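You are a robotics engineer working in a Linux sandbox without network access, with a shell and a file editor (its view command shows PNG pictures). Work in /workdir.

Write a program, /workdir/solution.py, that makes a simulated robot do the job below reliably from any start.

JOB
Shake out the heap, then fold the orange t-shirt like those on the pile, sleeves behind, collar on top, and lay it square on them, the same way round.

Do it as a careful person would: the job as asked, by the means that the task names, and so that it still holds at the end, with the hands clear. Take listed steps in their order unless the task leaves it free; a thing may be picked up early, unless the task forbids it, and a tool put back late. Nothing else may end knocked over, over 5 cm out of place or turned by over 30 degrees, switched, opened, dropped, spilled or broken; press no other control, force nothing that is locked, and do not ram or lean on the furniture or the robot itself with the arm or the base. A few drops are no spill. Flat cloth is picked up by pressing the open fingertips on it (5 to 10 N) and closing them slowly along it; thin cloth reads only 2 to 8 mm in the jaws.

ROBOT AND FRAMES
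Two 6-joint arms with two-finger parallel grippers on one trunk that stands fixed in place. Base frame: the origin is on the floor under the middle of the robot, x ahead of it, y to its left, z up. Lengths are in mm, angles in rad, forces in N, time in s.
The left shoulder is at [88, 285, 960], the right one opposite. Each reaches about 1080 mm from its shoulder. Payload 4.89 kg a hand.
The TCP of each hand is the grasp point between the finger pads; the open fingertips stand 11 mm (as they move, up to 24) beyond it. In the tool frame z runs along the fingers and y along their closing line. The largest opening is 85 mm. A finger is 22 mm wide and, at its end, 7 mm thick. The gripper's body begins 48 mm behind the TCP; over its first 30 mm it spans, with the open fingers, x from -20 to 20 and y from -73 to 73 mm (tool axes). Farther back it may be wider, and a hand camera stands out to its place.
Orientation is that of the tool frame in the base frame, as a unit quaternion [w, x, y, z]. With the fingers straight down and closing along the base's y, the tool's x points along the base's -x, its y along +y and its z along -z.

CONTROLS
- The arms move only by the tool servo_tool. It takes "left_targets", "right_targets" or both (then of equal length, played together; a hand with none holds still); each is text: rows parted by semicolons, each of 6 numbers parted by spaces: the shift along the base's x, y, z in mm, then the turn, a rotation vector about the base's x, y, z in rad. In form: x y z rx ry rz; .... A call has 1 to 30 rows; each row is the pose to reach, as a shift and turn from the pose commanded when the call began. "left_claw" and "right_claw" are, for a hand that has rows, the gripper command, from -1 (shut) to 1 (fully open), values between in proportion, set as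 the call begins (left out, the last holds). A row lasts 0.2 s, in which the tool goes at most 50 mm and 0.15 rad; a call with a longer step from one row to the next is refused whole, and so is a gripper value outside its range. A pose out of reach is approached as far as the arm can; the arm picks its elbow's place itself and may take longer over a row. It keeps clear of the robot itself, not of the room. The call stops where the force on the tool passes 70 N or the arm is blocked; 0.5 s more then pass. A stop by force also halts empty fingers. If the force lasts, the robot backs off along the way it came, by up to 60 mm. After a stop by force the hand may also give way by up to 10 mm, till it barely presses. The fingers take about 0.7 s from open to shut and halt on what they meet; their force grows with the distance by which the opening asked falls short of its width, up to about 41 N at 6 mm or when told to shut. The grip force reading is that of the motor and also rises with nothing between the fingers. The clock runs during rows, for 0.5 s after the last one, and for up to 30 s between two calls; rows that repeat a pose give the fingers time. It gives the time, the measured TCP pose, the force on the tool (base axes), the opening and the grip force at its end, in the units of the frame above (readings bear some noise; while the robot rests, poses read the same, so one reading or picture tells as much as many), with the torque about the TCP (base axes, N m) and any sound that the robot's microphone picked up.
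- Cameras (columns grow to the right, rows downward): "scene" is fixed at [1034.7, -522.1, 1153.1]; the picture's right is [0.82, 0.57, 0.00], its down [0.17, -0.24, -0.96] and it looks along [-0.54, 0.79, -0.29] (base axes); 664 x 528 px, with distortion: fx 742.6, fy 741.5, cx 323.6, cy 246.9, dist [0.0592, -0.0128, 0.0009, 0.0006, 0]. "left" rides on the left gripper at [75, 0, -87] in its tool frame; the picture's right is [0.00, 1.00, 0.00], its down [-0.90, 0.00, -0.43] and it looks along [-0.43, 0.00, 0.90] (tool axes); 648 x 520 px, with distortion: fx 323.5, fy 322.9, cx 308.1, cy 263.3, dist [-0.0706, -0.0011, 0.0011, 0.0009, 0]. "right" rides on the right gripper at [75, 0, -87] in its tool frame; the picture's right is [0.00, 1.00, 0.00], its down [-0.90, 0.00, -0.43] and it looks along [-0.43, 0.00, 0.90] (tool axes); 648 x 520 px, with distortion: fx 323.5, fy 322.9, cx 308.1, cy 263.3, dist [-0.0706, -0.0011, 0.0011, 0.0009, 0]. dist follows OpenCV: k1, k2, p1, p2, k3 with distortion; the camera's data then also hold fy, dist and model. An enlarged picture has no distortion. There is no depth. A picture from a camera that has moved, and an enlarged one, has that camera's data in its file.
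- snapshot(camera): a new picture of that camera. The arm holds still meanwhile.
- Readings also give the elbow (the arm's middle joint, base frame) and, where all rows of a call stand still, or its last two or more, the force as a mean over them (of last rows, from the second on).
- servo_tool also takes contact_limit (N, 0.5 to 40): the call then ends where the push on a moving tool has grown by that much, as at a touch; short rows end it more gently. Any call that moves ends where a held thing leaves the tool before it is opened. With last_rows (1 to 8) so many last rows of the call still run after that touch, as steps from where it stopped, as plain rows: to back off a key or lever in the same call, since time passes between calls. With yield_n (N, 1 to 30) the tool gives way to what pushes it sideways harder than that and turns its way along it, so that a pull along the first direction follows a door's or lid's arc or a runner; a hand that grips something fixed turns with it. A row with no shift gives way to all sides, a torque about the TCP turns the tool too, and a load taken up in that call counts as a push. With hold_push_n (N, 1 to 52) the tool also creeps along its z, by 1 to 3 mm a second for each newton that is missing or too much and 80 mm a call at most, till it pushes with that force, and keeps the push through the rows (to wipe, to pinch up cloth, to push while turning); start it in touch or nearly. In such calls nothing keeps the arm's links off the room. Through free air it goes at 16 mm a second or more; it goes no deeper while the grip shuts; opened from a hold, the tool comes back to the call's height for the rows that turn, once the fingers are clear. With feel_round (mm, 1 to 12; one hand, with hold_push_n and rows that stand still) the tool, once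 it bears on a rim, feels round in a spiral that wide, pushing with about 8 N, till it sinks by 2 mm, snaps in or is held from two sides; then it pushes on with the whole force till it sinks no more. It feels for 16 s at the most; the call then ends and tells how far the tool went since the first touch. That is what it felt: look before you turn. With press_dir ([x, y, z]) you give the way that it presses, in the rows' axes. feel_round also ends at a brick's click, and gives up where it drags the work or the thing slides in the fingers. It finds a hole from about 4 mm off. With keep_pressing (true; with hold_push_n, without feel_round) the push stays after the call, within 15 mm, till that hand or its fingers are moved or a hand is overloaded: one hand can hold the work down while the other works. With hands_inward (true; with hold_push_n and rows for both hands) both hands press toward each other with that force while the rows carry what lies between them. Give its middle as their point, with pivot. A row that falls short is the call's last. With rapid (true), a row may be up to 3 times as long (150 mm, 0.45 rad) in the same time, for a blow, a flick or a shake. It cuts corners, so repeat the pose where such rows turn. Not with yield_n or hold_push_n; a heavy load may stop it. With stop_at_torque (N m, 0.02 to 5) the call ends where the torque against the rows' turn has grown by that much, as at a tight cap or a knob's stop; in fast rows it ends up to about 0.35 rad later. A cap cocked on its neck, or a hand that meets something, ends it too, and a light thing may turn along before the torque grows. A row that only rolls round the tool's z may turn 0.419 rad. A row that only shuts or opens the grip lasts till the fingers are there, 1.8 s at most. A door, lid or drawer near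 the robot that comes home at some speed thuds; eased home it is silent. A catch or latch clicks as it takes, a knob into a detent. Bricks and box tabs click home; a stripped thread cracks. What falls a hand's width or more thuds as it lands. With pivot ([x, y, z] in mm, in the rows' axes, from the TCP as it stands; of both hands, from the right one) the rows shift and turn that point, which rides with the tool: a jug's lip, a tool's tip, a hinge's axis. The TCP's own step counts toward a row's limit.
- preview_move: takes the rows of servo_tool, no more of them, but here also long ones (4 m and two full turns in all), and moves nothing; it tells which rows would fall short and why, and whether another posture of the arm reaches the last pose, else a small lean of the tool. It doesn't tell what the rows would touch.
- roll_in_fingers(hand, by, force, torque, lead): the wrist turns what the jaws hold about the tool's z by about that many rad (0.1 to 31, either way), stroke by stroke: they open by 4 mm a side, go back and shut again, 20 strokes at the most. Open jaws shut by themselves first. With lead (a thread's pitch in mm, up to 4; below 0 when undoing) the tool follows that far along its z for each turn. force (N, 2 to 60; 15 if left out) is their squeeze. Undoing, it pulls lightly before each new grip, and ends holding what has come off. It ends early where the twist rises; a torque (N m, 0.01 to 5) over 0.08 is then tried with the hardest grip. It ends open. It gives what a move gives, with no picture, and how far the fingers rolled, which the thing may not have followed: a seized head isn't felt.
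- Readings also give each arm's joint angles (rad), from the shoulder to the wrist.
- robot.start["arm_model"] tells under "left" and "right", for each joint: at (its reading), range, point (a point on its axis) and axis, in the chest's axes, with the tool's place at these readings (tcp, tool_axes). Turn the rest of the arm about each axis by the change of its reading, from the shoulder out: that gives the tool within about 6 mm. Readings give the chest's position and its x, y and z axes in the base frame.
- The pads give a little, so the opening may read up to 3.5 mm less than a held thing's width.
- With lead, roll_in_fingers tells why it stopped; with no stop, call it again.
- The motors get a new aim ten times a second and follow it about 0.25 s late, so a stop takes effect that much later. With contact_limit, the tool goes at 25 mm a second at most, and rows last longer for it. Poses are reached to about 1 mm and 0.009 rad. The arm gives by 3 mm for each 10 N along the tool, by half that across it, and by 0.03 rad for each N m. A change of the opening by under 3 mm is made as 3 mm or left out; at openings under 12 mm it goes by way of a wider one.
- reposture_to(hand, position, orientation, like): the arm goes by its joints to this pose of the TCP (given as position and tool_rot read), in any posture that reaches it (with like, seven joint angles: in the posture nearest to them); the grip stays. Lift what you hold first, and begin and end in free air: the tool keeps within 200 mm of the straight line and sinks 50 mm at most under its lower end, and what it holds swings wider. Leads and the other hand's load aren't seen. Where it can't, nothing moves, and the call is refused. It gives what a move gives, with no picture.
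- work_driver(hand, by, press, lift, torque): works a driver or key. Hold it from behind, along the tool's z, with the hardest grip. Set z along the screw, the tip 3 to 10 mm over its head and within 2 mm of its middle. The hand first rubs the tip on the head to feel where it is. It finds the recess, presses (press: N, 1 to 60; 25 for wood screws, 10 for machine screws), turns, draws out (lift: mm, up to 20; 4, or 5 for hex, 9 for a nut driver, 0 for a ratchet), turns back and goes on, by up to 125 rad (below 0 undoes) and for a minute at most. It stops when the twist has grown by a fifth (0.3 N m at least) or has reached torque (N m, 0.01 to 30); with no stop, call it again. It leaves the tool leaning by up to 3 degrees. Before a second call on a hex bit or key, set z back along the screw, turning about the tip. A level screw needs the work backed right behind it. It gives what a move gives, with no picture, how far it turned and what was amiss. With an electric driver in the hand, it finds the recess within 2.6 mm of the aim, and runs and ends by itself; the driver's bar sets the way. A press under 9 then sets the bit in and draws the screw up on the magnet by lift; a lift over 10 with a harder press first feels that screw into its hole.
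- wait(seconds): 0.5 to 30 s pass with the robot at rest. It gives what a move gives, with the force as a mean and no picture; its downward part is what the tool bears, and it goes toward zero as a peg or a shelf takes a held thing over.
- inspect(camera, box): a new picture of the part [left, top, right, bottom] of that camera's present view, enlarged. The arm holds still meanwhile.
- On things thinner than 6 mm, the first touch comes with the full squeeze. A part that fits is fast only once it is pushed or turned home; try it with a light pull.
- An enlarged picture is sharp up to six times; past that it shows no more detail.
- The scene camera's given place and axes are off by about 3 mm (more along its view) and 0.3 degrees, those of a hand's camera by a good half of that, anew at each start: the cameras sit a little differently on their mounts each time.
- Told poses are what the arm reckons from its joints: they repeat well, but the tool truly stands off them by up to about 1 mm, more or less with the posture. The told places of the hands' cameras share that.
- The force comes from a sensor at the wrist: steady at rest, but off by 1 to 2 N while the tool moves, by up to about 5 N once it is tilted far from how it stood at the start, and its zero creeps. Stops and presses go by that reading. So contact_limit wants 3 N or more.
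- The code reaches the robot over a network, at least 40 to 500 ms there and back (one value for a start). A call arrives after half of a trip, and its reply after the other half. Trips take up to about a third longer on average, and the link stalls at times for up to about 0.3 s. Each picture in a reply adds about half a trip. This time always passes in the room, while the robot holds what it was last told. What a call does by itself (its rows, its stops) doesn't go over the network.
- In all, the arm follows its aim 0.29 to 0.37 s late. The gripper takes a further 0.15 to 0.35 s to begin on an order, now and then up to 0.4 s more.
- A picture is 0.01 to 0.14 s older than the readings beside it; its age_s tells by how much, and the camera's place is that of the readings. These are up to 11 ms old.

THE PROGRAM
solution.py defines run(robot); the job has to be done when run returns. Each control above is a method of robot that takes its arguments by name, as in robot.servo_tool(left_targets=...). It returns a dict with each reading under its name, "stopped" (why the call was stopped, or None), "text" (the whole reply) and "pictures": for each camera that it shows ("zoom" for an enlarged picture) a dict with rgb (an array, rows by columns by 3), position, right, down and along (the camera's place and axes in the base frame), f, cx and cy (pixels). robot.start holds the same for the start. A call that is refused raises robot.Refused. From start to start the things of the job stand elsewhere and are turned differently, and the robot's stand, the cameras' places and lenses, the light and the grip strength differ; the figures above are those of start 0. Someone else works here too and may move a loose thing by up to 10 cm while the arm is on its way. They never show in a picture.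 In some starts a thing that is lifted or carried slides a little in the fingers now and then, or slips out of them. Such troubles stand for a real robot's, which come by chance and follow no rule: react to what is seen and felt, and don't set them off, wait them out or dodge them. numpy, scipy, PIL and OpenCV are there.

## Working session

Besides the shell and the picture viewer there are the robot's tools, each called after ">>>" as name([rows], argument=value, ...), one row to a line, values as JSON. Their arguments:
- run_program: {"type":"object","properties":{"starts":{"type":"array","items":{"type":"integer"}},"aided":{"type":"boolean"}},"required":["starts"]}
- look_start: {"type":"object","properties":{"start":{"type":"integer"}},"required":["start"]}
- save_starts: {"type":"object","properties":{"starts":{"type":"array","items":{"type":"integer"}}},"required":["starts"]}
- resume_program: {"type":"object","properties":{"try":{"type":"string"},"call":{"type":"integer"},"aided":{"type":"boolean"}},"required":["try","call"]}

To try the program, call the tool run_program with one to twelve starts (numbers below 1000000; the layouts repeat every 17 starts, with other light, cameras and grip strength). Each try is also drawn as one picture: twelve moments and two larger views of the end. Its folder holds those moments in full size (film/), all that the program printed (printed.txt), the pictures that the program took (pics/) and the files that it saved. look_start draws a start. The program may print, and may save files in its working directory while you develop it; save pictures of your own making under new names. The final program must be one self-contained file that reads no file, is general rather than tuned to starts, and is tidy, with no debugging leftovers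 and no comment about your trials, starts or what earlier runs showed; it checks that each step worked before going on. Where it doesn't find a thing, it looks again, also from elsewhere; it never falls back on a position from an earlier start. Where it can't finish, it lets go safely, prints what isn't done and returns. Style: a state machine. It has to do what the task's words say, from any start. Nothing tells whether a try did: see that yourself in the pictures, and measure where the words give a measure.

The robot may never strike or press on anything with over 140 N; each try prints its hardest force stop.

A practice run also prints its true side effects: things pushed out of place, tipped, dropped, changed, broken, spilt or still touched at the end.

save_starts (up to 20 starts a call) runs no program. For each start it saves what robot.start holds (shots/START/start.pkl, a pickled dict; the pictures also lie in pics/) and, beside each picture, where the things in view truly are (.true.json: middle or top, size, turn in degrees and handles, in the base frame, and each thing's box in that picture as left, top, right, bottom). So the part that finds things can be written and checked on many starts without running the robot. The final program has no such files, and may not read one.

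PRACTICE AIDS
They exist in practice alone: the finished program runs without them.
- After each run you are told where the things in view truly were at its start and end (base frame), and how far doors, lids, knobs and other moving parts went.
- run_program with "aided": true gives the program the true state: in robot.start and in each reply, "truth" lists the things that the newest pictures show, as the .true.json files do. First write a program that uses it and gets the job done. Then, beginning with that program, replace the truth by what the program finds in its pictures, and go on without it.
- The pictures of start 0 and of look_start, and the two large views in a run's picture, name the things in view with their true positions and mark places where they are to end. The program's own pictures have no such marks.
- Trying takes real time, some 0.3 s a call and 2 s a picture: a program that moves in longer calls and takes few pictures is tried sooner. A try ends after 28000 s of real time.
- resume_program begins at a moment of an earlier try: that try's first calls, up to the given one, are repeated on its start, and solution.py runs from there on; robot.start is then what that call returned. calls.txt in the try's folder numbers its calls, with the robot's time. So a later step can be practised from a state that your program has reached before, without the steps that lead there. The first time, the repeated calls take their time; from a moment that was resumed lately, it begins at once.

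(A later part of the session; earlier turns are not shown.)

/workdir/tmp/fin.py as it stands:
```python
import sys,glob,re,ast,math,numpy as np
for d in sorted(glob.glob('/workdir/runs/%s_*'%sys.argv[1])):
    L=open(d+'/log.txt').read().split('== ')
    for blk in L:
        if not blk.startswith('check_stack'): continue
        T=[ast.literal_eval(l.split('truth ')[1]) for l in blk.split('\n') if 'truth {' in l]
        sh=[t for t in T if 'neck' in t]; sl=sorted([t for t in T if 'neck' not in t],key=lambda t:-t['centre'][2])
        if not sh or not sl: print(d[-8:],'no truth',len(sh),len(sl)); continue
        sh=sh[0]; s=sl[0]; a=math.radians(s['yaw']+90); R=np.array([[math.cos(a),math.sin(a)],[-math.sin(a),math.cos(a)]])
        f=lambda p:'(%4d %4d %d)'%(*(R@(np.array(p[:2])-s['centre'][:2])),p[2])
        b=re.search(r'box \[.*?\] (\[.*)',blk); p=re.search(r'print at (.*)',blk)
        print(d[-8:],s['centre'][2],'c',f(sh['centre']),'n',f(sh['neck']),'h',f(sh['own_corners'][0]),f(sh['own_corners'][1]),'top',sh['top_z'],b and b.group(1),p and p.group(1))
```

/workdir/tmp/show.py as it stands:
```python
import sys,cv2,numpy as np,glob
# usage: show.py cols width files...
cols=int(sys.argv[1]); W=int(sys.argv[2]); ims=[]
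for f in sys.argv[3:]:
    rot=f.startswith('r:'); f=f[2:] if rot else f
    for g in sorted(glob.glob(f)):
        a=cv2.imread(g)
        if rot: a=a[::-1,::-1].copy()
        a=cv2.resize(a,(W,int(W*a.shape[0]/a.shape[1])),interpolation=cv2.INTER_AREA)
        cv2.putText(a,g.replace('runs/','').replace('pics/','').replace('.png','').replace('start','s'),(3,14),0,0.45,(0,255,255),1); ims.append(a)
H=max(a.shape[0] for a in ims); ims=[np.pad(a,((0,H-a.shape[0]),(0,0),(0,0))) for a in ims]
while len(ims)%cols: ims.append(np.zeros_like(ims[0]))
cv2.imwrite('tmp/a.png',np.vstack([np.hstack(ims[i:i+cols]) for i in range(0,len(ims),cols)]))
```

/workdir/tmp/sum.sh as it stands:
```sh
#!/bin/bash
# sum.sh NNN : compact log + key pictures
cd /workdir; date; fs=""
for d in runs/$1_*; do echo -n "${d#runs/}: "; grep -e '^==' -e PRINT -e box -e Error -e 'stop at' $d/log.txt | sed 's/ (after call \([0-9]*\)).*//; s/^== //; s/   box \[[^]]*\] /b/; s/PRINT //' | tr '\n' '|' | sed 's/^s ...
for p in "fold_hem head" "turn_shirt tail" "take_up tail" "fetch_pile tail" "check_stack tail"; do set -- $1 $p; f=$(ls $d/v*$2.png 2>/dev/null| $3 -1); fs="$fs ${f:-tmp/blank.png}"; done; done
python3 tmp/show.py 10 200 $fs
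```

```bash
cd /workdir && python3 tmp/fin.py 057; tmp/sum.sh 057 | sed 's/survey.*find_end|P/P/' | cut -c1-700
```

```text
start112 761 c ( -16    2 786) n (  95   -9 773) h (  59   46 774) (  81  -37 779) top 807 [229, 185] a-18.1 out11 -35 1
start112 761 c ( -16    4 785) n (  95    0 781) h (  63   49 776) (  82  -32 776) top 805 [228, 180] a-17.2 out7 -37 5
start113 761 c ( -18    3 786) n (  94    0 773) h (  54   31 777) (  84  -36 780) top 810 [224, 186] a26.3 out4 -40 5
start113 761 c ( -15    4 785) n ( 102    0 773) h (  60   33 776) (  86  -33 776) top 807 [229, 184] a25.4 out4 -41 5
start114 761 c ( -12    2 786) n ( 105    0 774) h (  71   49 774) (  61  -64 774) top 807 [234, 193] a-9.1 out6 -41 4
start114 761 c ( -12    9 785) n ( 107   11 774) h (  70   57 774) (  64  -54 774) top 815 [236, 192] a-7.8 out5 -40 7
start115 761 c ( -15    1 785) n (  88  -13 775) h (  64   44 776) ( 100  -55 781) top 806 [220, 190] a7.1 out7 -41 -1
start115 761 c ( -14    4 784) n (  94   -9 777) h (  69   46 775) (  99  -51 779) top 805 [221, 188] a7.8 out6 -42 -1
start116 761 c ( -15    3 785) n (  99   13 773) h (  74   53 773) (  75  -54 776) top 806 [226, 180] a5.5 out8 -36 6
start116 761 c ( -14    5 784) n ( 103   15 773) h (  76   55 773) (  76  -54 775) top 810 [227, 183] a4.4 out7 -37 10
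start117 761 c ( -20    1 785) n (  96    1 773) h (  69   55 776) (  74  -46 776) top 806 [226, 189] a14.8 out4 -41 1
start117 761 c ( -19    3 784) n ( 100    2 773) h (  70   55 776) (  74  -46 776) top 810 [228, 186] a15.0 out4 -42 2
start122 761 c ( -18    3 786) n (  96   14 773) h (  67   76 780) (  86  -45 782) top 805 [229, 194] a94.7 out6 -38 6
start122 761 c ( -20    0 784) n (  96    9 773) h (  66   73 781) (  84  -45 782) top 805 [229, 196] a94.3 out5 -39 1
start125 761 c ( -15    3 786) n (  97  -21 773) h (  74   53 781) (  80  -42 776) top 807 [223, 194] a99.0 out4 -41 -20
start139 761 c ( -21    0 785) n ( 100   14 773) h (  74   63 776) (  60  -51 774) top 809 [235, 194] a91.6 out6 -43 3
start139 761 c ( -22   -2 785) n (  98    9 773) h (  73   58 776) (  57  -56 774) top 807 [233, 192] a90.6 out5 -43 1
start142 761 c ( -26    9 785) n (  92    8 773) h (  61   54 779) (  78  -46 776) top 808 [227, 182] a103.1 out5 -45 -2
start142 761 c ( -24    7 784) n (  95    7 773) h (  61   55 779) (  79  -47 776) top 808 [226, 182] a103.9 out6 -44 -3
start156 761 c ( -22    2 786) n ( 101   -9 773) h (  66   64 781) (  59  -66 777) top 807 [230, 193] a91.8 out7 -36 -10
start156 761 c ( -23    0 785) n ( 100  -15 773) h (  66   60 780) (  58  -71 777) top 807 [232, 192] a91.0 out7 -37 -12
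start159 761 c ( -22    4 785) n (  99   -7 773) h (  57   57 774) (  57  -64 776) top 805 [236, 188] a101.6 out7 -37 -6
start159 761 c ( -19    3 784) n ( 105  -10 773) h (  58   56 774) (  58  -64 776) top 809 [234, 186] a101.6 out6 -33 -7
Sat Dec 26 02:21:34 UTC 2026
057_start112: PSDJ|corner hem 1.0 0.53|PSDJ|corner sleeve 1.0 0.4|PSDJ|S|corner hem 1.0 0.73|PSDJ|S|fold_side|fold_side|fold_hem|collar 412 [[407.0, 90.0], [412.0, -85.0]]|turn_shirt|b[210, 170] a-1.9 out3|turn_shirt|b[212, 171] a-170.0 out2|fetch_pile|b[220, 178] a-18.2 out4|fetch_pile|b[219, 179] a-17.7 out3|take_up|b[212, 171] a-169.7 out2|stack|check_stack|b[229, 185] a-18.1 out11|print at -35 1|return_stack|check_stack|b[228, 180] a-17.2 out7|print at -37 5|Done: the shirt lies folded on the pile.|t482
057_start113: PSDJ|corner sleeve 1.0 0.36|PSDJ|S|corner hem 1.0 0.6|PSDJ|S|fold_side|fold_side|fold_hem|collar 405 [[397.0, 104.0], [411.0, -71.0]]|turn_shirt|b[216, 173] a-3.8 out5|turn_shirt|b[215, 173] a-176.7 out2|fetch_pile|b[219, 177] a24.9 out3|fetch_pile|b[219, 177] a24.7 out3|take_up|b[215, 173] a-176.4 out2|stack|check_stack|b[224, 186] a26.3 out4|print at -40 5|return_stack|check_stack|b[229, 184] a25.4 out4|print at -41 5|Done: the shirt lies folded on the pile.|t448
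057_start114: PSDJ|corner hem 1.0 0.58|PSDJ|S|fold_side|fold_side|fold_hem|collar 416 [[408.0, 89.0], [414.0, -85.0]]|turn_shirt|b[216, 177] a-1.6 out2|turn_shirt|b[216, 174] a-179.1 out2|fetch_pile|b[222, 180] a-8.0 out3|fetch_pile|b[222, 180] a-8.0 out3|take_up|b[216, 173] a-179.0 out2|stack|check_stack|b[234, 193] a-9.1 out6|print at -41 4|return_stack|check_stack|b[236, 192] a-7.8 out5|print at -40 7|Done: the shirt lies folded on the pile.|t349
057_start115: PSDJ|S|corner hem 1.0 0.78|PSDJ|S|fold_side|fold_side|fold_hem|collar 413 [[398.0, 102.0], [409.0, -68.0]]|turn_shirt|b[218, 171] a-4.5 out6|turn_shirt|b[219, 173] a-172.5 out4|fetch_pile|b[220, 179] a8.5 out3|fetch_pile|b[221, 179] a8.5 out3|take_up|b[220, 173] a-172.1 out4|stack|check_stack|b[220, 190] a7.1 out7|print at -41 -1|return_stack|check_stack|b[221, 188] a7.8 out6|print at -42 -1|Done: the shirt lies folded on the pile.|t364
057_start116: PSDJ|corner hem 1.0 0.52|PSDJ|S|fold_side|fold_side|fold_hem|collar 408 [[398.0, 90.0], [404.0, -74.0]]|turn_shirt|b[211, 163] a-1.8 out2|turn_shirt|b[211, 163] a-174.9 out3|fetch_pile|b[219, 177] a5.0 out3|fetch_pile|b[218, 176] a5.3 out3|take_up|b[211, 163] a-174.8 out2|stack|check_stack|b[226, 180] a5.5 out8|print at -36 6|return_stack|check_stack|b[227, 183] a4.4 out7|print at -37 10|Done: the shirt lies folded on the pile.|t359
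057_start117: PSDJ|corner hem 1.0 0.51|PSDJ|S|corner hem 1.0 0.74|PSDJ|S|fold_side|fold_side|fold_hem|collar 412 [[407.0, 92.0], [407.0, -84.0]]|turn_shirt|b[212, 172] a-0.8 out3|turn_shirt|b[216, 173] a-172.3 out4|fetch_pile|b[219, 178] a14.7 out4|fetch_pile|b[220, 178] a14.4 out3|take_up|b[216, 173] a-172.2 out4|stack|check_stack|b[226, 189] a14.8 out4|print at -41 1|return_stack|check_stack|b[228, 186] a15.0 out4|print at -42 2|Done: the shirt lies folded on the pile.|t418
057_start122: survey|b[219, 178] a89.9 out0|measure|b[221, 178] a90.5 out4|b[221, 178] a90.4 out4|make_room|b[221, 178] a90.4 out4|make_room|b[222, 178] a90.2 out4|find_end|pick_up|shake_out|draw_out|draw_out: stopped in row 1 (left hand): the force on the tool passed its limit at 70 N (the readings are from after the stop); the commanded pose is now the measured one|recover|judge|S|corner hem 0.44 0.71|PSDJ|S|fold_side|fold_side|fold_hem|collar 414 [[412.0, 94.0], [414.0, -81.0]]|turn_shirt|b[212, 174] a18.6 out2|turn_shirt|b[210, 175] a166.5 out2|fetch_pile|b[222, 178] a90.1 out4|fetch_pile|b[222, 179] a90.6 out4|take_up|b[210, 175] a166.4 out3|stack|check_stack|b[229, 194] a94.7 out6|prin
057_start125: PSDJ|corner sleeve 1.0 0.37|PSDJ|S|S|corner hem 0.94 0.6|PSDJ|S|fold_side|fold_side|fold_hem|collar 403 [[405.0, 108.0], [419.0, -84.0]]|turn_shirt|b[214, 188] a19.2 out2|turn_shirt|stop at turn_shirt|t814
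057_start139: PSDJ|S|fold_side|fold_side|fold_hem|collar 411 [[411.0, 88.0], [414.0, -86.0]]|turn_shirt|b[213, 176] a27.5 out3|turn_shirt|b[213, 176] a164.0 out2|fetch_pile|b[220, 178] a90.2 out4|fetch_pile|b[218, 178] a90.4 out4|take_up|b[213, 176] a163.9 out2|stack|check_stack|b[235, 194] a91.6 out6|print at -43 3|return_stack|check_stack|b[233, 192] a90.6 out5|print at -43 1|Done: the shirt lies folded on the pile.|t314
057_start142: PSDJ|S|fold_side|fold_side|fold_hem|collar 409 [[402.0, 89.0], [407.0, -82.0]]|turn_shirt|b[208, 168] a29.5 out5|turn_shirt|b[208, 169] a163.1 out4|fetch_pile|b[217, 177] a99.7 out3|fetch_pile|b[216, 176] a99.6 out3|take_up|b[208, 169] a163.1 out4|stack|check_stack|b[227, 182] a103.1 out5|print at -45 -2|return_stack|check_stack|b[226, 182] a103.9 out6|print at -44 -3|Done: the shirt lies folded on the pile.|t317
057_start156: PSDJ|S|fold_side|fold_side|fold_hem|collar 409 [[411.0, 87.0], [411.0, -98.0]]|turn_shirt|b[210, 181] a26.3 out6|turn_shirt|b[211, 181] a165.7 out5|fetch_pile|b[220, 178] a90.4 out4|fetch_pile|b[219, 176] a90.5 out4|take_up|b[211, 181] a165.7 out5|stack|check_stack|b[230, 193] a91.8 out7|print at -36 -10|return_stack|check_stack|b[232, 192] a91.0 out7|print at -37 -12|Done: the shirt lies folded on the pile.|t340
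057_start159: PSDJ|S|fold_side|fold_side|fold_hem|collar 412 [[416.0, 86.0], [414.0, -82.0]]|turn_shirt|b[210, 171] a31.1 out3|turn_shirt|b[212, 171] a166.5 out2|fetch_pile|b[220, 179] a99.4 out4|fetch_pile|b[220, 178] a99.5 out4|take_up|b[212, 171] a166.3 out2|stack|check_stack|b[236, 188] a101.6 out7|print at -37 -6|return_stack|check_stack|b[234, 186] a101.6 out6|print at -33 -7|Done: the shirt lies folded on the pile.|t349
```

View /workdir/tmp/a.png

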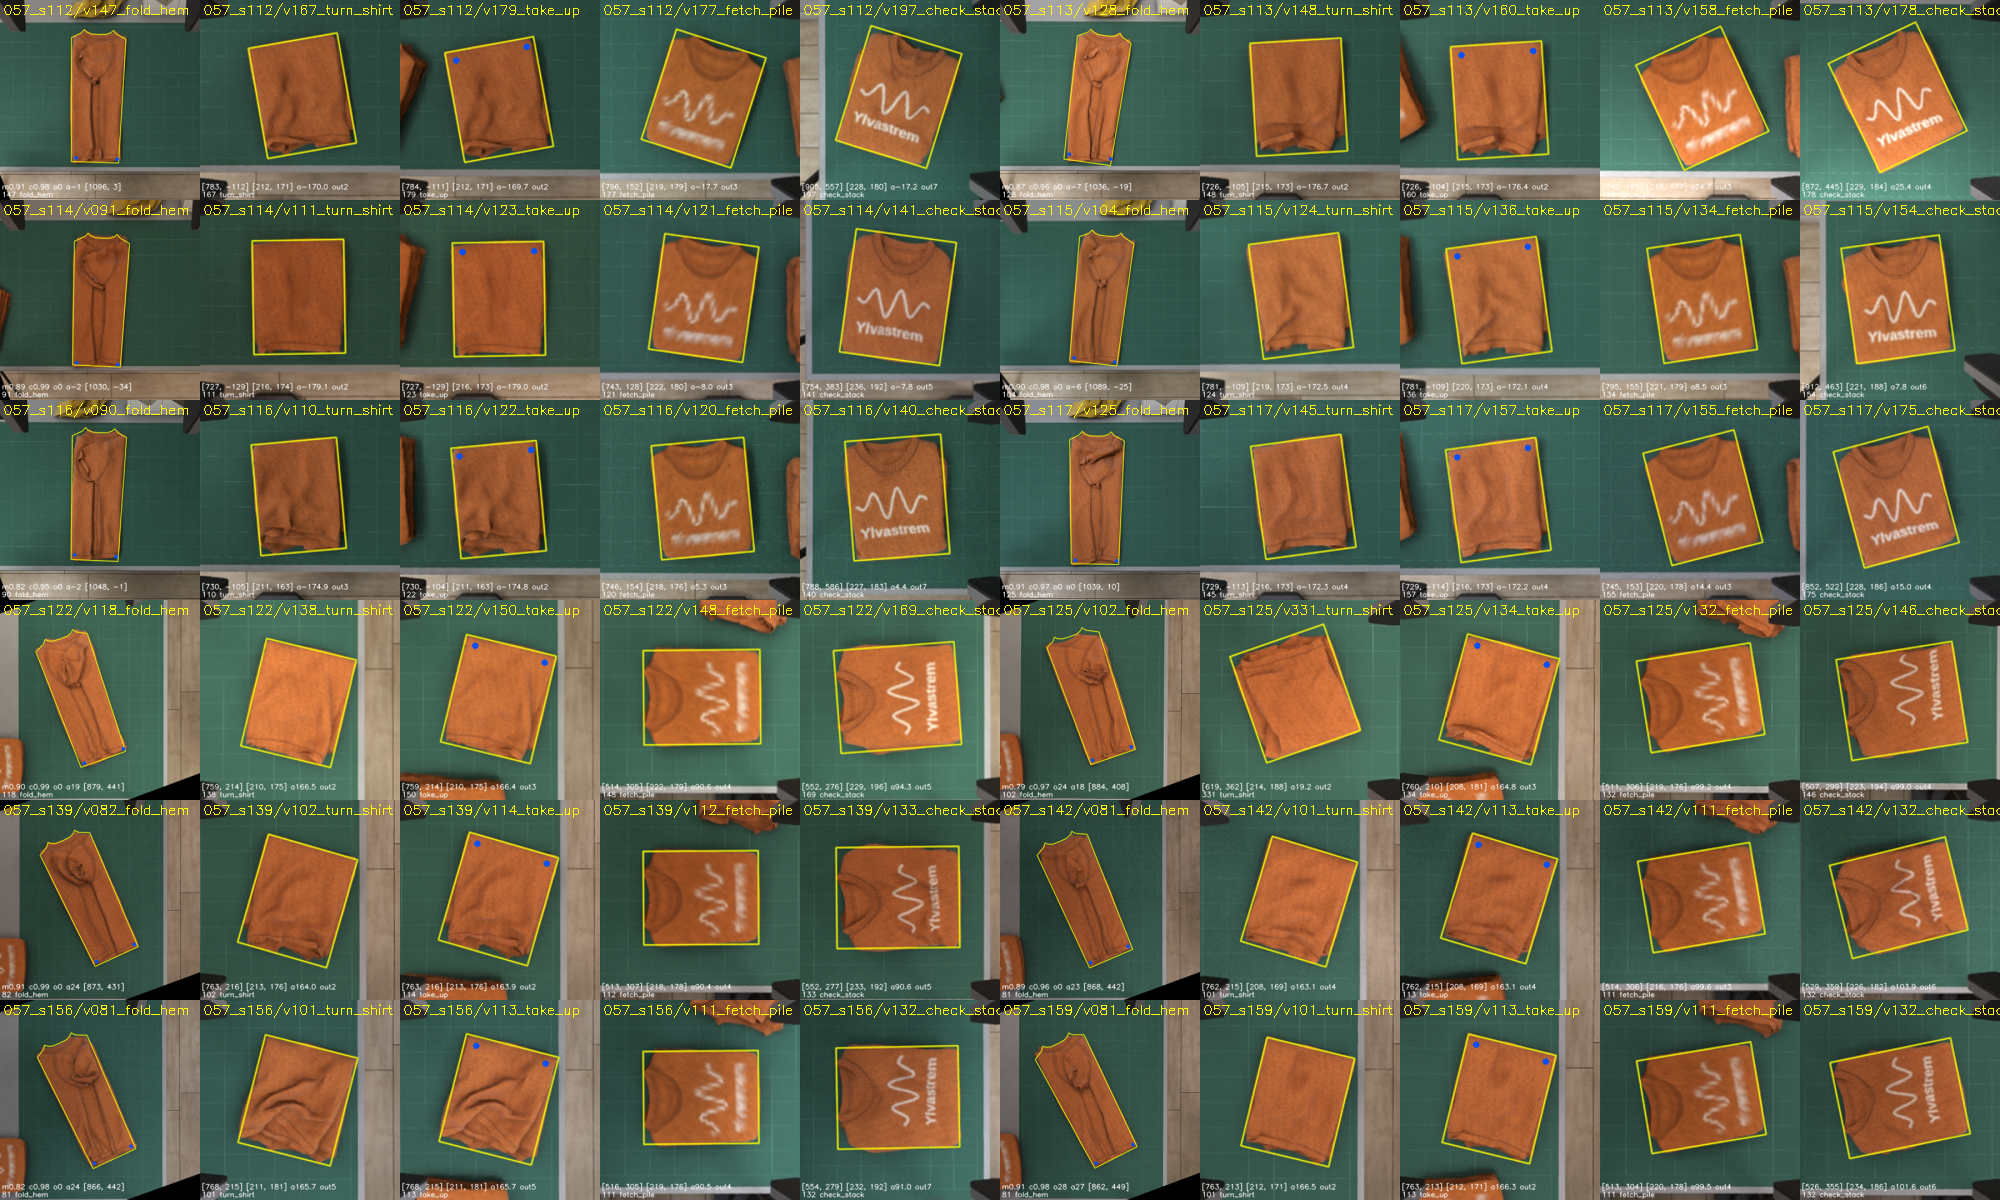

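```bash
cd /workdir && grep -v truth runs/057_start122/log.txt | sed -n 34,62p | cut -c1-250; grep -v truth runs/057_start125/log.txt | grep -e '^==' -e PRINT -e fit -e box | cut -c1-130 | sed -n 18,60p;  python3 tmp/show.py 6 320 "runs/057_start122/v0[2-6]*.png" "runs/057_start125/v0[3-9]*.png" "runs/057_start125/v1[0-6]*.png"
```

```text
24 r131 t56  L[441, 611, 1064] y-1.57 l0.27 F[0, 0, 0] w85.2 R[516, -124, 950] y0.35 l0.00 F[0, 0, 0] w85.2
   fit m0.89 c0.98 o0 a89 [440, 770]
   box [439, 657] [222, 178] a90.2 out4
== find_end (after call 25) table 729.4 top 770.2 
26 r136 t63  L[841, 323, 1045] y1.57 l0.27 F[0, 0, -1] w85.2 R[516, -124, 950] y0.35 l0.00 F[0, 0, 0] w85.2
== pick_up (after call 27) table 729.4 top 770.2 
28 r139 t65  R[516, -125, 949] y0.36 l0.01 F[0, 0, 0] w85.2
29 r148 t72  L[918, 309, 761] y-1.54 l0.01 F[0, 0, 1] w39.9
30 r162 t73  L[918, 309, 755] y-1.54 l0.01 F[-1, 0, 6] w40.5
31 r222 t79  L[919, 309, 757] y-1.54 l0.01 F[-2, 0, 7] w4.5
== shake_out (after call 31) table 729.4 top 770.2 
32 r262 t84  L[657, 466, 1296] y-0.05 l0.00 F[0, 0, -1] w3.6 R[456, -223, 998] y0.35 l0.00 F[0, 0, 0] w85.2
33 r277 t86  L[657, 466, 1296] y-0.06 l0.00 F[0, 0, 0] w3.6
34 r299 t89  L[691, 146, 1279] y-0.14 l0.64 F[-2, -1, -2] w3.6
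35 r346 t94  L[641, 631, 775] y0.04 l0.01 F[0, -1, 0] w3.6
== draw_out (after call 35) table 729.4 top 770.2 
36 r369 t98  R[538, 184, 1200] y0.35 l0.13 F[1, 0, 0] w85.2
38 r402 t102  R[718, 227, 760] y2.06 l0.08 F[0, 0, 0] w40.5
39 r412 t104  R[718, 228, 755] y2.06 l0.08 F[0, -1, 6] w40.8
40 r425 t106  R[719, 230, 757] y2.06 l0.08 F[0, 0, 8] w3.6
41 r450 t109  L[704, 530, 1178] y-0.41 l0.01 F[0, 0, -1] w3.6 R[596, 133, 1175] y1.61 l0.01 F[0, 0, 0] w3.3
42 r469 t112  L[713, 565, 1179] y-0.40 l0.01 F[-1, -3, 0] w3.6 R[590, 100, 1178] y1.61 l0.00 F[1, 2, 0] w3.3
43 r487 t113 (left hand): the force on the tool changed by as much as was as L[716, 574, 1180] y-0.40 l0.01 F[-1, -4, -1] w3.9 R[587, 89, 1179] y1.61 l0.01 F[1, 4, 0] w3.3
44 r512 t116  L[715, 574, 1180] y-0.40 l0.00 F[-1, -5, 0] w3.9 R[586, 89, 1179] y1.61 l0.01 F[1, 4, 0] w3.3
45 r526 t118  L[911, 519, 1078] y-0.40 l0.08 F[-1, -4, 0] w3.9 R[783, 39, 1080] y1.61 l0.08 F[1, 3, 0] w3.3
46 r564 t122  L[604, 602, 768] y-0.40 l0.01 F[-1, -4, 0] w3.9 R[477, 122, 768] y1.61 l0.00 F[2, 3, 0] w3.3
47 r577 t124 (left hand): the force on the tool passed its limit at 70 N (th L[603, 601, 767] y-0.40 l0.01 F[0, 0, 0] w39.6 R[477, 123, 767] y1.61 l0.01 F[0, 0, 0] w12.0
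   text stops so far: 1, the hardest at 70 N
PRINT draw_out: stopped in row 1 (left hand): the force on the tool passed its limit at 70 N (the readings are from after the stop); the commanded pose is now the measured one
   fit m0.91 c0.97 o0 a99 [421, 776]
   box [439, 665] [218, 177] a99.2 out4
== find_end (after call 25) table 730.1 top 770.9 
== pick_up (after call 27) table 730.1 top 770.9 
== shake_out (after call 31) table 730.1 top 770.9 
== draw_out (after call 35) table 730.1 top 770.9 
== judge (after call 47) table 730.1 top 770.9 
   fit m0.54 c0.68 o108 a18 [793, 452]
== spread (after call 49) table 730.1 top 770.9 
== judge (after call 59) table 730.1 top 770.9 
   fit m0.81 c0.97 o0 a20 [884, 424]
== fold_side (after call 61) table 730.1 top 770.9 
   fit m0.81 c0.97 o0 a20 [884, 424]
== fold_side (after call 70) table 730.1 top 770.9 {1: np.float64(89.65175058541874)}
   fit m0.75 c0.94 o0 a21 [878, 422]
PRINT fold_side: the fingers closed on nothing
== fold_side (after call 77) table 730.1 top 770.9 {1: 82.75029251787193}
   fit m0.85 c0.96 o0 a20 [882, 420]
PRINT fold_side: the fingers closed on nothing
== fold_side (after call 84) table 730.1 top 770.9 {1: 82.09649013065558}
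   fit m0.86 c0.97 o0 a20 [882, 418]
PRINT fold_side: the fingers closed on nothing
== fold_side (after call 91) table 730.1 top 770.9 {1: 82.46451991196612}
   fit m0.85 c0.96 o0 a20 [884, 416]
== fold_hem (after call 100) table 730.1 top 770.9 {1: 82.92204820876667, -1: np.float64(96.38145296207081)}
   fit m0.79 c0.97 o24 a18 [884, 408]
PRINT collar 412 [[402.0, 106.0], [412.0, -80.0]]
== turn_shirt (after call 112) table 730.1 top 770.9 {1: 86.96180398679994, -1: 101.65704372776196}
   box [620, 326] [210, 180] a23.4 out2
== turn_shirt (after call 120) table 730.1 top 770.9 {1: 86.96180398679994, -1: 101.65704372776196}
   box [760, 210] [209, 181] a164.8 out3
== fetch_pile (after call 122) table 730.1 top 770.9 {1: 86.96180398679994, -1: 101.65704372776196}
   fit m0.90 c0.98 o0 a99 [421, 776]
   box [438, 666] [220, 177] a99.2 out4
== fetch_pile (after call 130) table 730.1 top 770.9 {1: 86.96180398679994, -1: 101.65704372776196}
   fit m0.91 c0.97 o0 a98 [494, 416]
   box [511, 306] [219, 176] a99.2 out4
== take_up (after call 132) table 730.1 top 770.9 {1: 86.96180398679994, -1: 101.65704372776196}
   box [760, 210] [208, 181] a164.8 out3
== stack (after call 138) table 730.1 top 770.9 {1: 86.96180398679994, -1: 101.65704372776196}
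== check_stack (after call 144) table 730.1 top 770.9 {1: 86.96180398679994, -1: 101.65704372776196}
   box [507, 299] [223, 194] a99.0 out4
PRINT print at -41 -20
```

View /workdir/tmp/a.png

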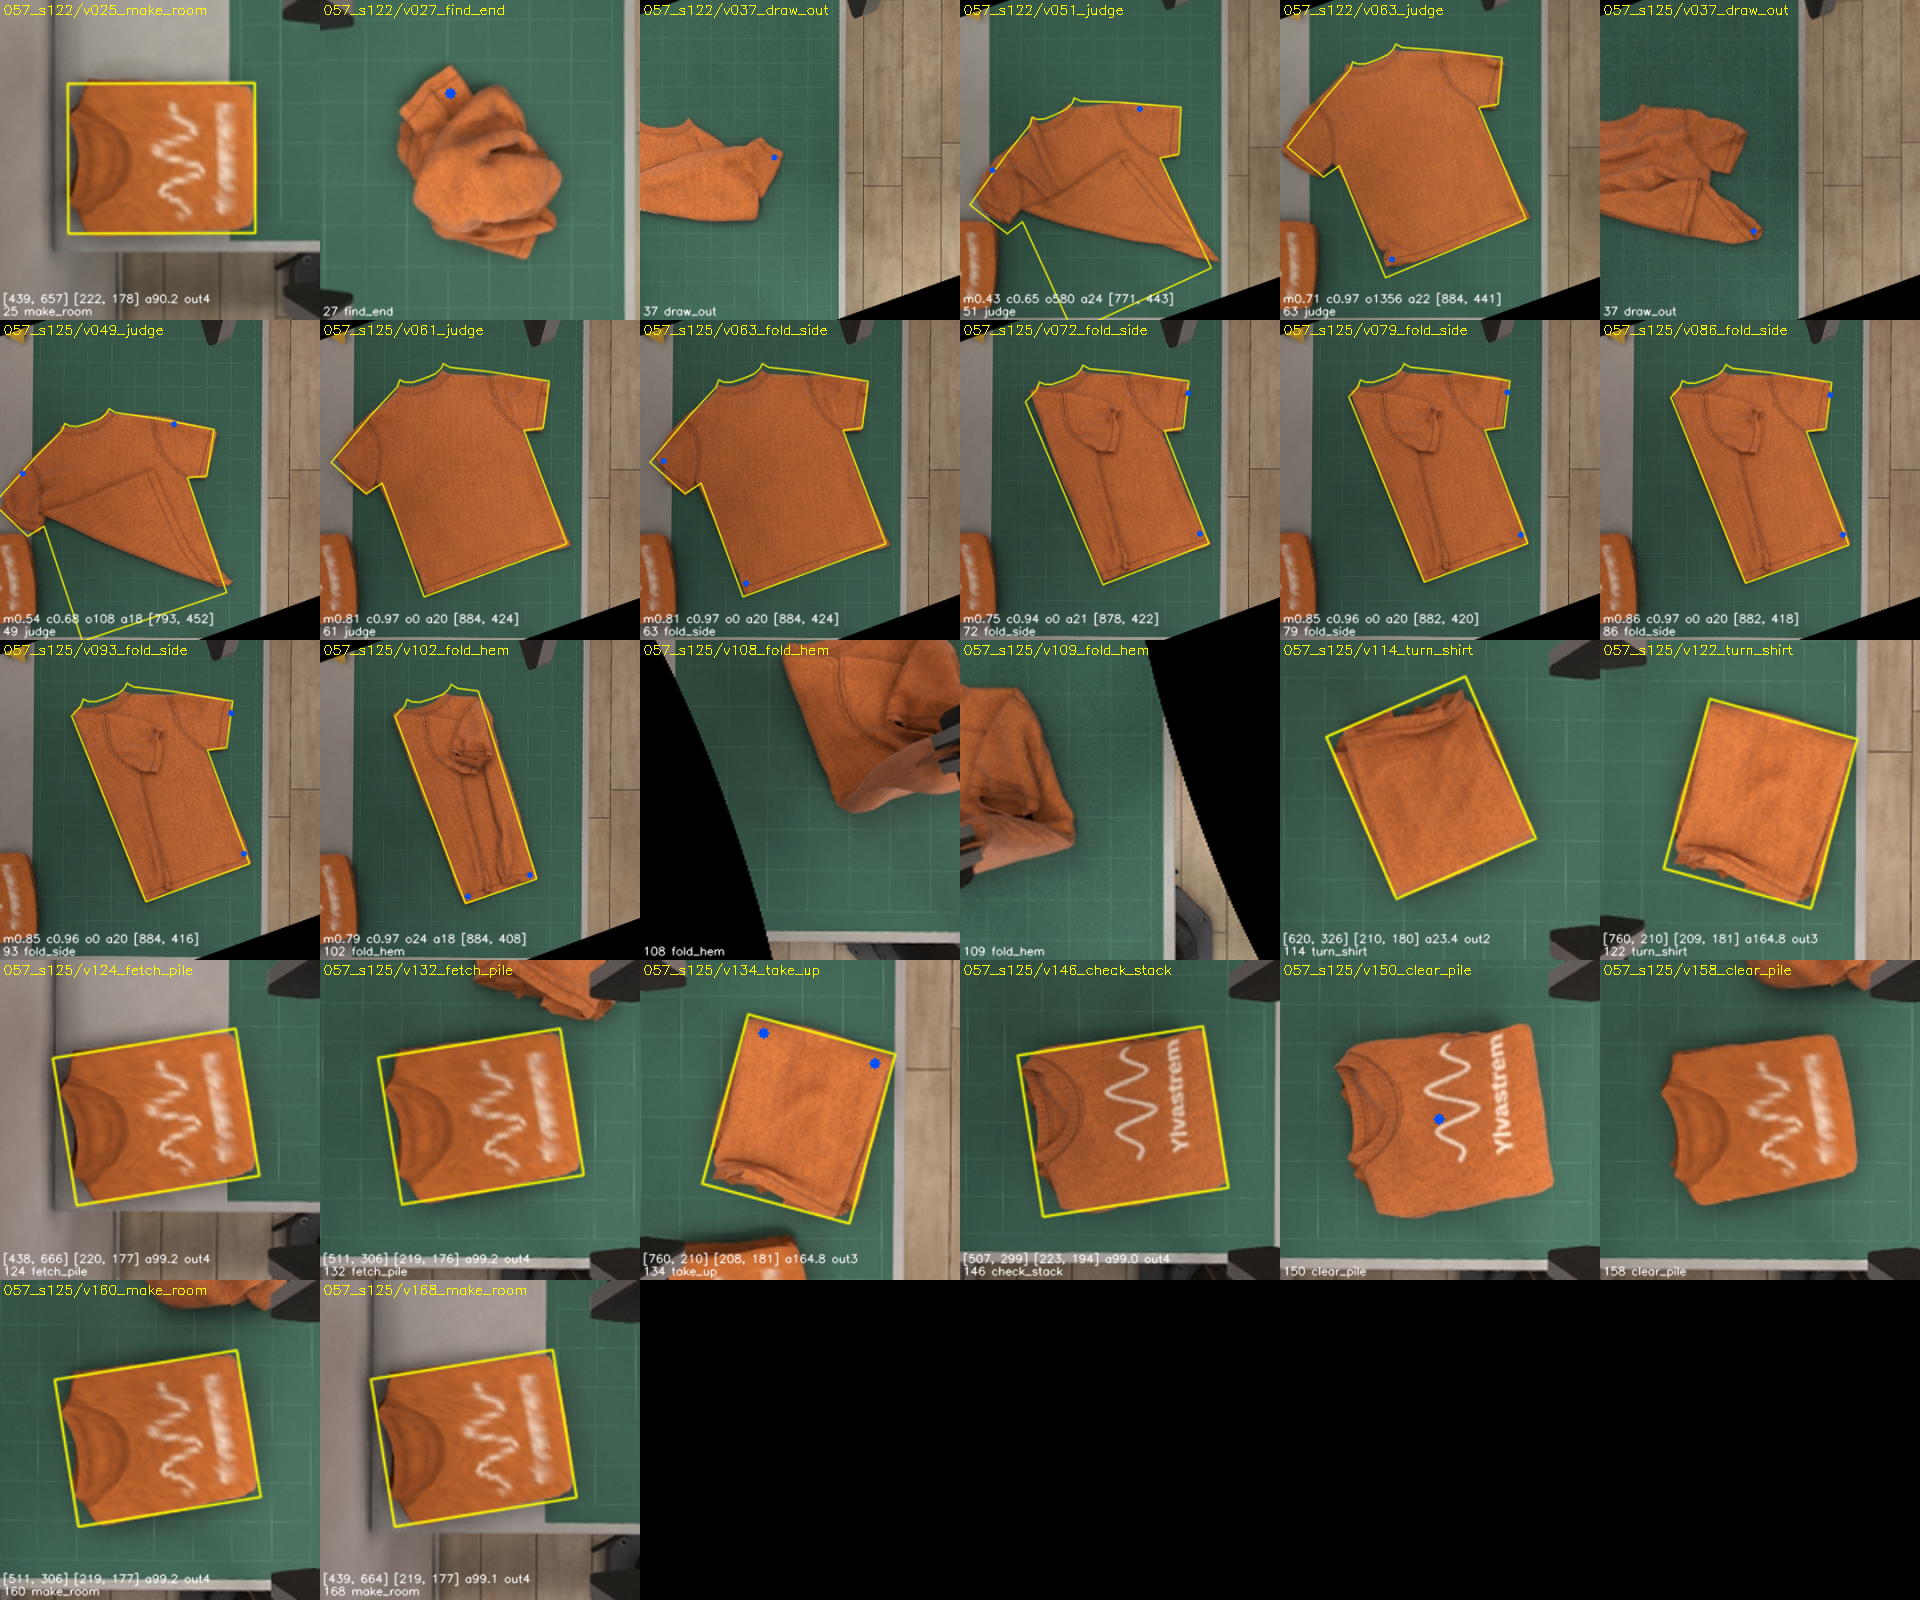

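```bash
cd /workdir && grep -v truth runs/057_start125/log.txt | awk '/^== fold_side/{n++} n>=1&&n<=5' | head -52 | cut -c1-150; for s in 053_start105 053_start108 057_start122 057_start139 057_start142 057_start156 057_start159; do echo $s; grep -v truth runs/$s/log.txt | awk '/^== fold_side/{n++;k=0} {k++} n==2&&(k==4||k==6)' | cut -c1-150; grep '== turn_shirt' runs/$s/log.txt | head -1 | cut -c50-; done; grep -c 'closed on nothing' runs/05[37]_*/log.txt | grep -v ':0'
```

```text
== fold_side (after call 61) table 730.1 top 770.9 
62 r718 t147  L[488, 314, 1200] y0.35 l0.13 F[0, 0, 0] w85.0 R[513, -126, 950] y0.34 l0.00 F[0, 1, 0] w84.7
   fit m0.81 c0.97 o0 a20 [884, 424]
   post clearance ['left', 'right'] [84, 10] [[280, 149]]
64 r723 t152  L[691, 578, 763] y0.35 l0.30 F[-1, 0, 0] w25.5 R[437, 408, 763] y0.40 l0.41 F[0, 1, -1] w25.9
65 r729 t153  L[692, 580, 758] y0.35 l0.30 F[0, -1, 2] w25.9 R[440, 410, 758] y0.40 l0.41 F[-1, 0, 6] w25.9
66 r747 t156  L[694, 579, 758] y0.35 l0.31 F[-1, 0, 8] w4.9 R[441, 410, 758] y0.40 l0.41 F[0, -1, 8] w3.5
67 r791 t160  L[782, 347, 766] y0.36 l0.30 F[-1, 0, 1] w4.9 R[488, 293, 760] y0.41 l0.29 F[-1, 1, 2] w3.5
68 r802 t161  L[782, 347, 766] y0.36 l0.30 F[0, 0, 0] w29.7 R[488, 293, 759] y0.41 l0.28 F[-1, 1, 2] w30.4
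69 r812 t163  L[781, 347, 835] y0.36 l0.30 F[-1, 0, 0] w29.7 R[488, 293, 829] y0.41 l0.28 F[0, 0, -1] w30.4
70 r813 t166  L[405, 584, 950] y0.35 l0.00 F[0, 0, 0] w84.7 R[513, -126, 949] y0.35 l0.00 F[0, 1, 0] w85.0
== fold_side (after call 70) table 730.1 top 770.9 {1: np.float64(89.65175058541874)}
71 r816 t168  L[487, 314, 1200] y0.35 l0.12 F[0, 0, 0] w84.7 R[515, -126, 950] y0.35 l0.00 F[0, 1, 0] w85.0
   fit m0.75 c0.94 o0 a21 [878, 422]
73 r820 t172  L[827, 177, 763] y-0.95 l0.56 F[0, 0, 3] w25.9 R[534, 131, 764] y0.37 l0.40 F[0, 0, -1] w26.2
74 r828 t174  L[828, 175, 760] y-0.95 l0.56 F[-1, 1, 3] w25.9 R[538, 132, 758] y0.37 l0.40 F[-1, 0, 1] w26.2
75 r873 t179  L[830, 173, 758] y-0.95 l0.56 F[-1, 0, 8] w0.0 R[539, 134, 758] y0.37 l0.40 F[0, 1, 6] w4.5
76 r884 t181  L[830, 173, 758] y-0.95 l0.56 F[-1, 0, 3] w39.9 R[539, 134, 757] y0.37 l0.41 F[0, 0, -1] w39.9
77 r893 t183  L[829, 173, 825] y-0.95 l0.57 F[-1, 1, 2] w39.9 R[539, 133, 823] y0.37 l0.40 F[0, 0, -2] w39.9
PRINT fold_side: the fingers closed on nothing
== fold_side (after call 77) table 730.1 top 770.9 {1: 82.75029251787193}
78 r895 t186  L[488, 314, 1200] y0.36 l0.13 F[0, 0, 0] w85.0 R[514, -126, 950] y0.35 l0.00 F[0, 1, 0] w85.0
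   fit m0.85 c0.96 o0 a20 [882, 420]
80 r901 t190  L[829, 178, 763] y-0.92 l0.56 F[0, 0, 3] w26.2 R[533, 130, 763] y0.35 l0.39 F[0, 0, -1] w26.2
81 r909 t191  L[829, 177, 761] y-0.92 l0.56 F[0, 0, 3] w26.2 R[537, 131, 758] y0.35 l0.40 F[-1, 0, 4] w26.9
82 r925 t193  L[831, 175, 758] y-0.92 l0.56 F[-1, 1, 5] w0.0 R[537, 132, 758] y0.36 l0.41 F[0, 1, 7] w3.1
83 r936 t195  L[831, 175, 757] y-0.92 l0.56 F[0, 1, 4] w39.9 R[537, 132, 758] y0.36 l0.41 F[0, 0, -1] w39.9
84 r943 t197  L[831, 176, 826] y-0.92 l0.58 F[0, 0, 3] w39.9 R[537, 131, 824] y0.35 l0.40 F[0, 1, -2] w39.9
PRINT fold_side: the fingers closed on nothing
== fold_side (after call 84) table 730.1 top 770.9 {1: 82.09649013065558}
85 r946 t200  L[488, 314, 1200] y0.34 l0.13 F[0, 0, -1] w85.0 R[514, -125, 950] y0.35 l0.00 F[0, 1, 0] w85.0
   fit m0.86 c0.97 o0 a20 [882, 418]
87 r951 t204  L[824, 175, 763] y-0.94 l0.55 F[-1, 0, 3] w25.9 R[537, 129, 763] y0.35 l0.39 F[0, 1, -1] w25.9
88 r957 t205  L[825, 174, 761] y-0.94 l0.55 F[-1, 0, 3] w25.9 R[540, 129, 758] y0.35 l0.39 F[0, 0, 2] w25.9
89 r978 t208  L[826, 172, 758] y-0.94 l0.55 F[-1, 1, 7] w0.0 R[540, 130, 758] y0.35 l0.40 F[-2, 1, 6] w3.5
90 r993 t210  L[826, 172, 756] y-0.94 l0.55 F[-1, 0, 4] w39.9 R[540, 130, 757] y0.35 l0.40 F[0, 1, -1] w40.2
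91 r1001 t211  L[826, 172, 826] y-0.94 l0.59 F[-1, 0, 2] w39.9 R[540, 130, 823] y0.35 l0.40 F[0, 1, -2] w40.2
PRINT fold_side: the fingers closed on nothing
== fold_side (after call 91) table 730.1 top 770.9 {1: 82.46451991196612}
92 r1005 t214  L[488, 314, 1200] y0.35 l0.13 F[0, 0, 0] w85.0 R[514, -126, 950] y0.35 l0.01 F[0, 1, 0] w85.0
   fit m0.85 c0.96 o0 a20 [884, 416]
94 r1011 t218  L[826, 173, 763] y-0.95 l0.57 F[0, 0, 3] w25.5 R[536, 127, 763] y0.35 l0.39 F[0, 0, -1] w25.9
95 r1015 t219  L[828, 172, 760] y-0.95 l0.57 F[-1, 0, 3] w25.5 R[539, 128, 758] y0.35 l0.40 F[-1, 0, 2] w25.9
96 r1031 t222  L[829, 170, 758] y-0.95 l0.57 F[-1, 1, 7] w1.8 R[540, 129, 758] y0.35 l0.40 F[-2, -1, 9] w3.1
97 r1057 t226  L[758, 364, 765] y-0.94 l0.54 F[0, 0, 4] w1.8 R[498, 248, 760] y0.35 l0.39 F[1, -1, 5] w3.1
98 r1072 t228  L[758, 364, 765] y-0.94 l0.54 F[0, 0, 3] w29.7 R[498, 249, 762] y0.35 l0.39 F[0, 1, 2] w30.4
99 r1084 t229  L[758, 364, 835] y-0.94 l0.54 F[-1, 0, 2] w29.7 R[497, 247, 827] y0.35 l0.39 F[0, 0, -2] w30.4
100 r1087 t232  L[404, 584, 949] y0.35 l0.01 F[0, 0, 0] w84.7 R[514, -125, 950] y0.36 l0.00 F[-1, 1, 0] w84.7
== fold_hem (after call 100) table 730.1 top 770.9 {1: 82.92204820876667, -1: np.float64(96.38145296207081)}
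101 r1091 t235  L[488, 314, 1200] y0.35 l0.12 F[0, 0, 0] w84.7 R[514, -126, 950] y0.35 l0.01 F[0, 1, 0] w84.7
   fit m0.79 c0.97 o24 a18 [884, 408]
103 r1099 t239  L[463, 330, 761] y-1.25 l0.00 F[0, 0, 0] w39.9 R[506, 200, 761] y1.89 l0.01 F[0, 1, 1] w39.9
053_start105
73 r775 t189  L[832, 174, 763] y-0.94 l0.54 F[0, 0, 0] w26.4 R[535, 120, 764] y0.39 l0.40 F[0, 1, 0] w25.9
75 r795 t193  L[835, 171, 758] y-0.93 l0.54 F[-2, 2, 6] w1.9 R[538, 122, 759] y0.40 l0.41 F[-1, 1, 9] w1.9
.3 {1: 87.12079114502848, -1: 96.98121929472411}
053_start108
74 r748 t174  L[821, 169, 762] y-1.00 l0.61 F[0, 0, 0] w26.4 R[528, 131, 763] y0.34 l0.40 F[1, 0, 1] w26.4
76 r768 t177  L[825, 164, 757] y-1.00 l0.62 F[-1, 1, 7] w2.4 R[532, 133, 758] y0.34 l0.40 F[-1, -1, 7] w2.4
.5 {1: 89.53518769644305, -1: 92.61169496055675}
057_start122
   fit m0.79 c0.97 o976 a17 [878, 433]
   text stops so far: 1, the hardest at 70 N
0.2 {1: 93.08075611721988, -1: 89.4355961300859}
057_start139
74 r877 t174  L[831, 180, 763] y-0.97 l0.58 F[0, -1, 2] w25.8 R[542, 125, 764] y0.40 l0.40 F[0, 0, 0] w25.8
76 r897 t177  L[834, 176, 758] y-0.97 l0.58 F[-1, -1, 7] w2.4 R[546, 126, 758] y0.40 l0.40 F[-1, 0, 6] w2.4
.4 {1: 92.24600920543998, -1: 93.84407736418751}
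057_start142
73 r890 t172  L[823, 192, 762] y-0.91 l0.53 F[-2, 0, 1] w25.7 R[542, 139, 764] y0.41 l0.40 F[0, -1, 0] w26.1
75 r918 t176  L[825, 189, 758] y-0.91 l0.53 F[-2, 0, 6] w2.6 R[545, 141, 759] y0.41 l0.40 F[-1, -1, 8] w3.3
.4 {1: 87.30136782890979, -1: 90.32053792420464}
057_start156
73 r819 t182  L[829, 192, 763] y-0.85 l0.51 F[0, 0, 0] w25.9 R[538, 134, 763] y0.43 l0.40 F[-1, 0, 0] w26.2
75 r879 t189  L[833, 189, 757] y-0.85 l0.52 F[0, 1, 9] w2.1 R[541, 135, 758] y0.43 l0.40 F[-2, -1, 6] w2.4
.0 {1: 90.99383368498935, -1: 98.35717807264255}
057_start159
73 r910 t187  L[835, 192, 763] y-0.89 l0.53 F[-1, 0, 0] w26.0 R[544, 129, 764] y0.44 l0.40 F[-2, 0, -2] w26.0
75 r966 t194  L[838, 188, 758] y-0.89 l0.53 F[-2, 1, 7] w2.0 R[547, 131, 758] y0.45 l0.40 F[-3, 1, 6] w4.8
.0 {1: 90.82750477535826, -1: 91.92267653375077}
runs/057_start125/log.txt:3
```

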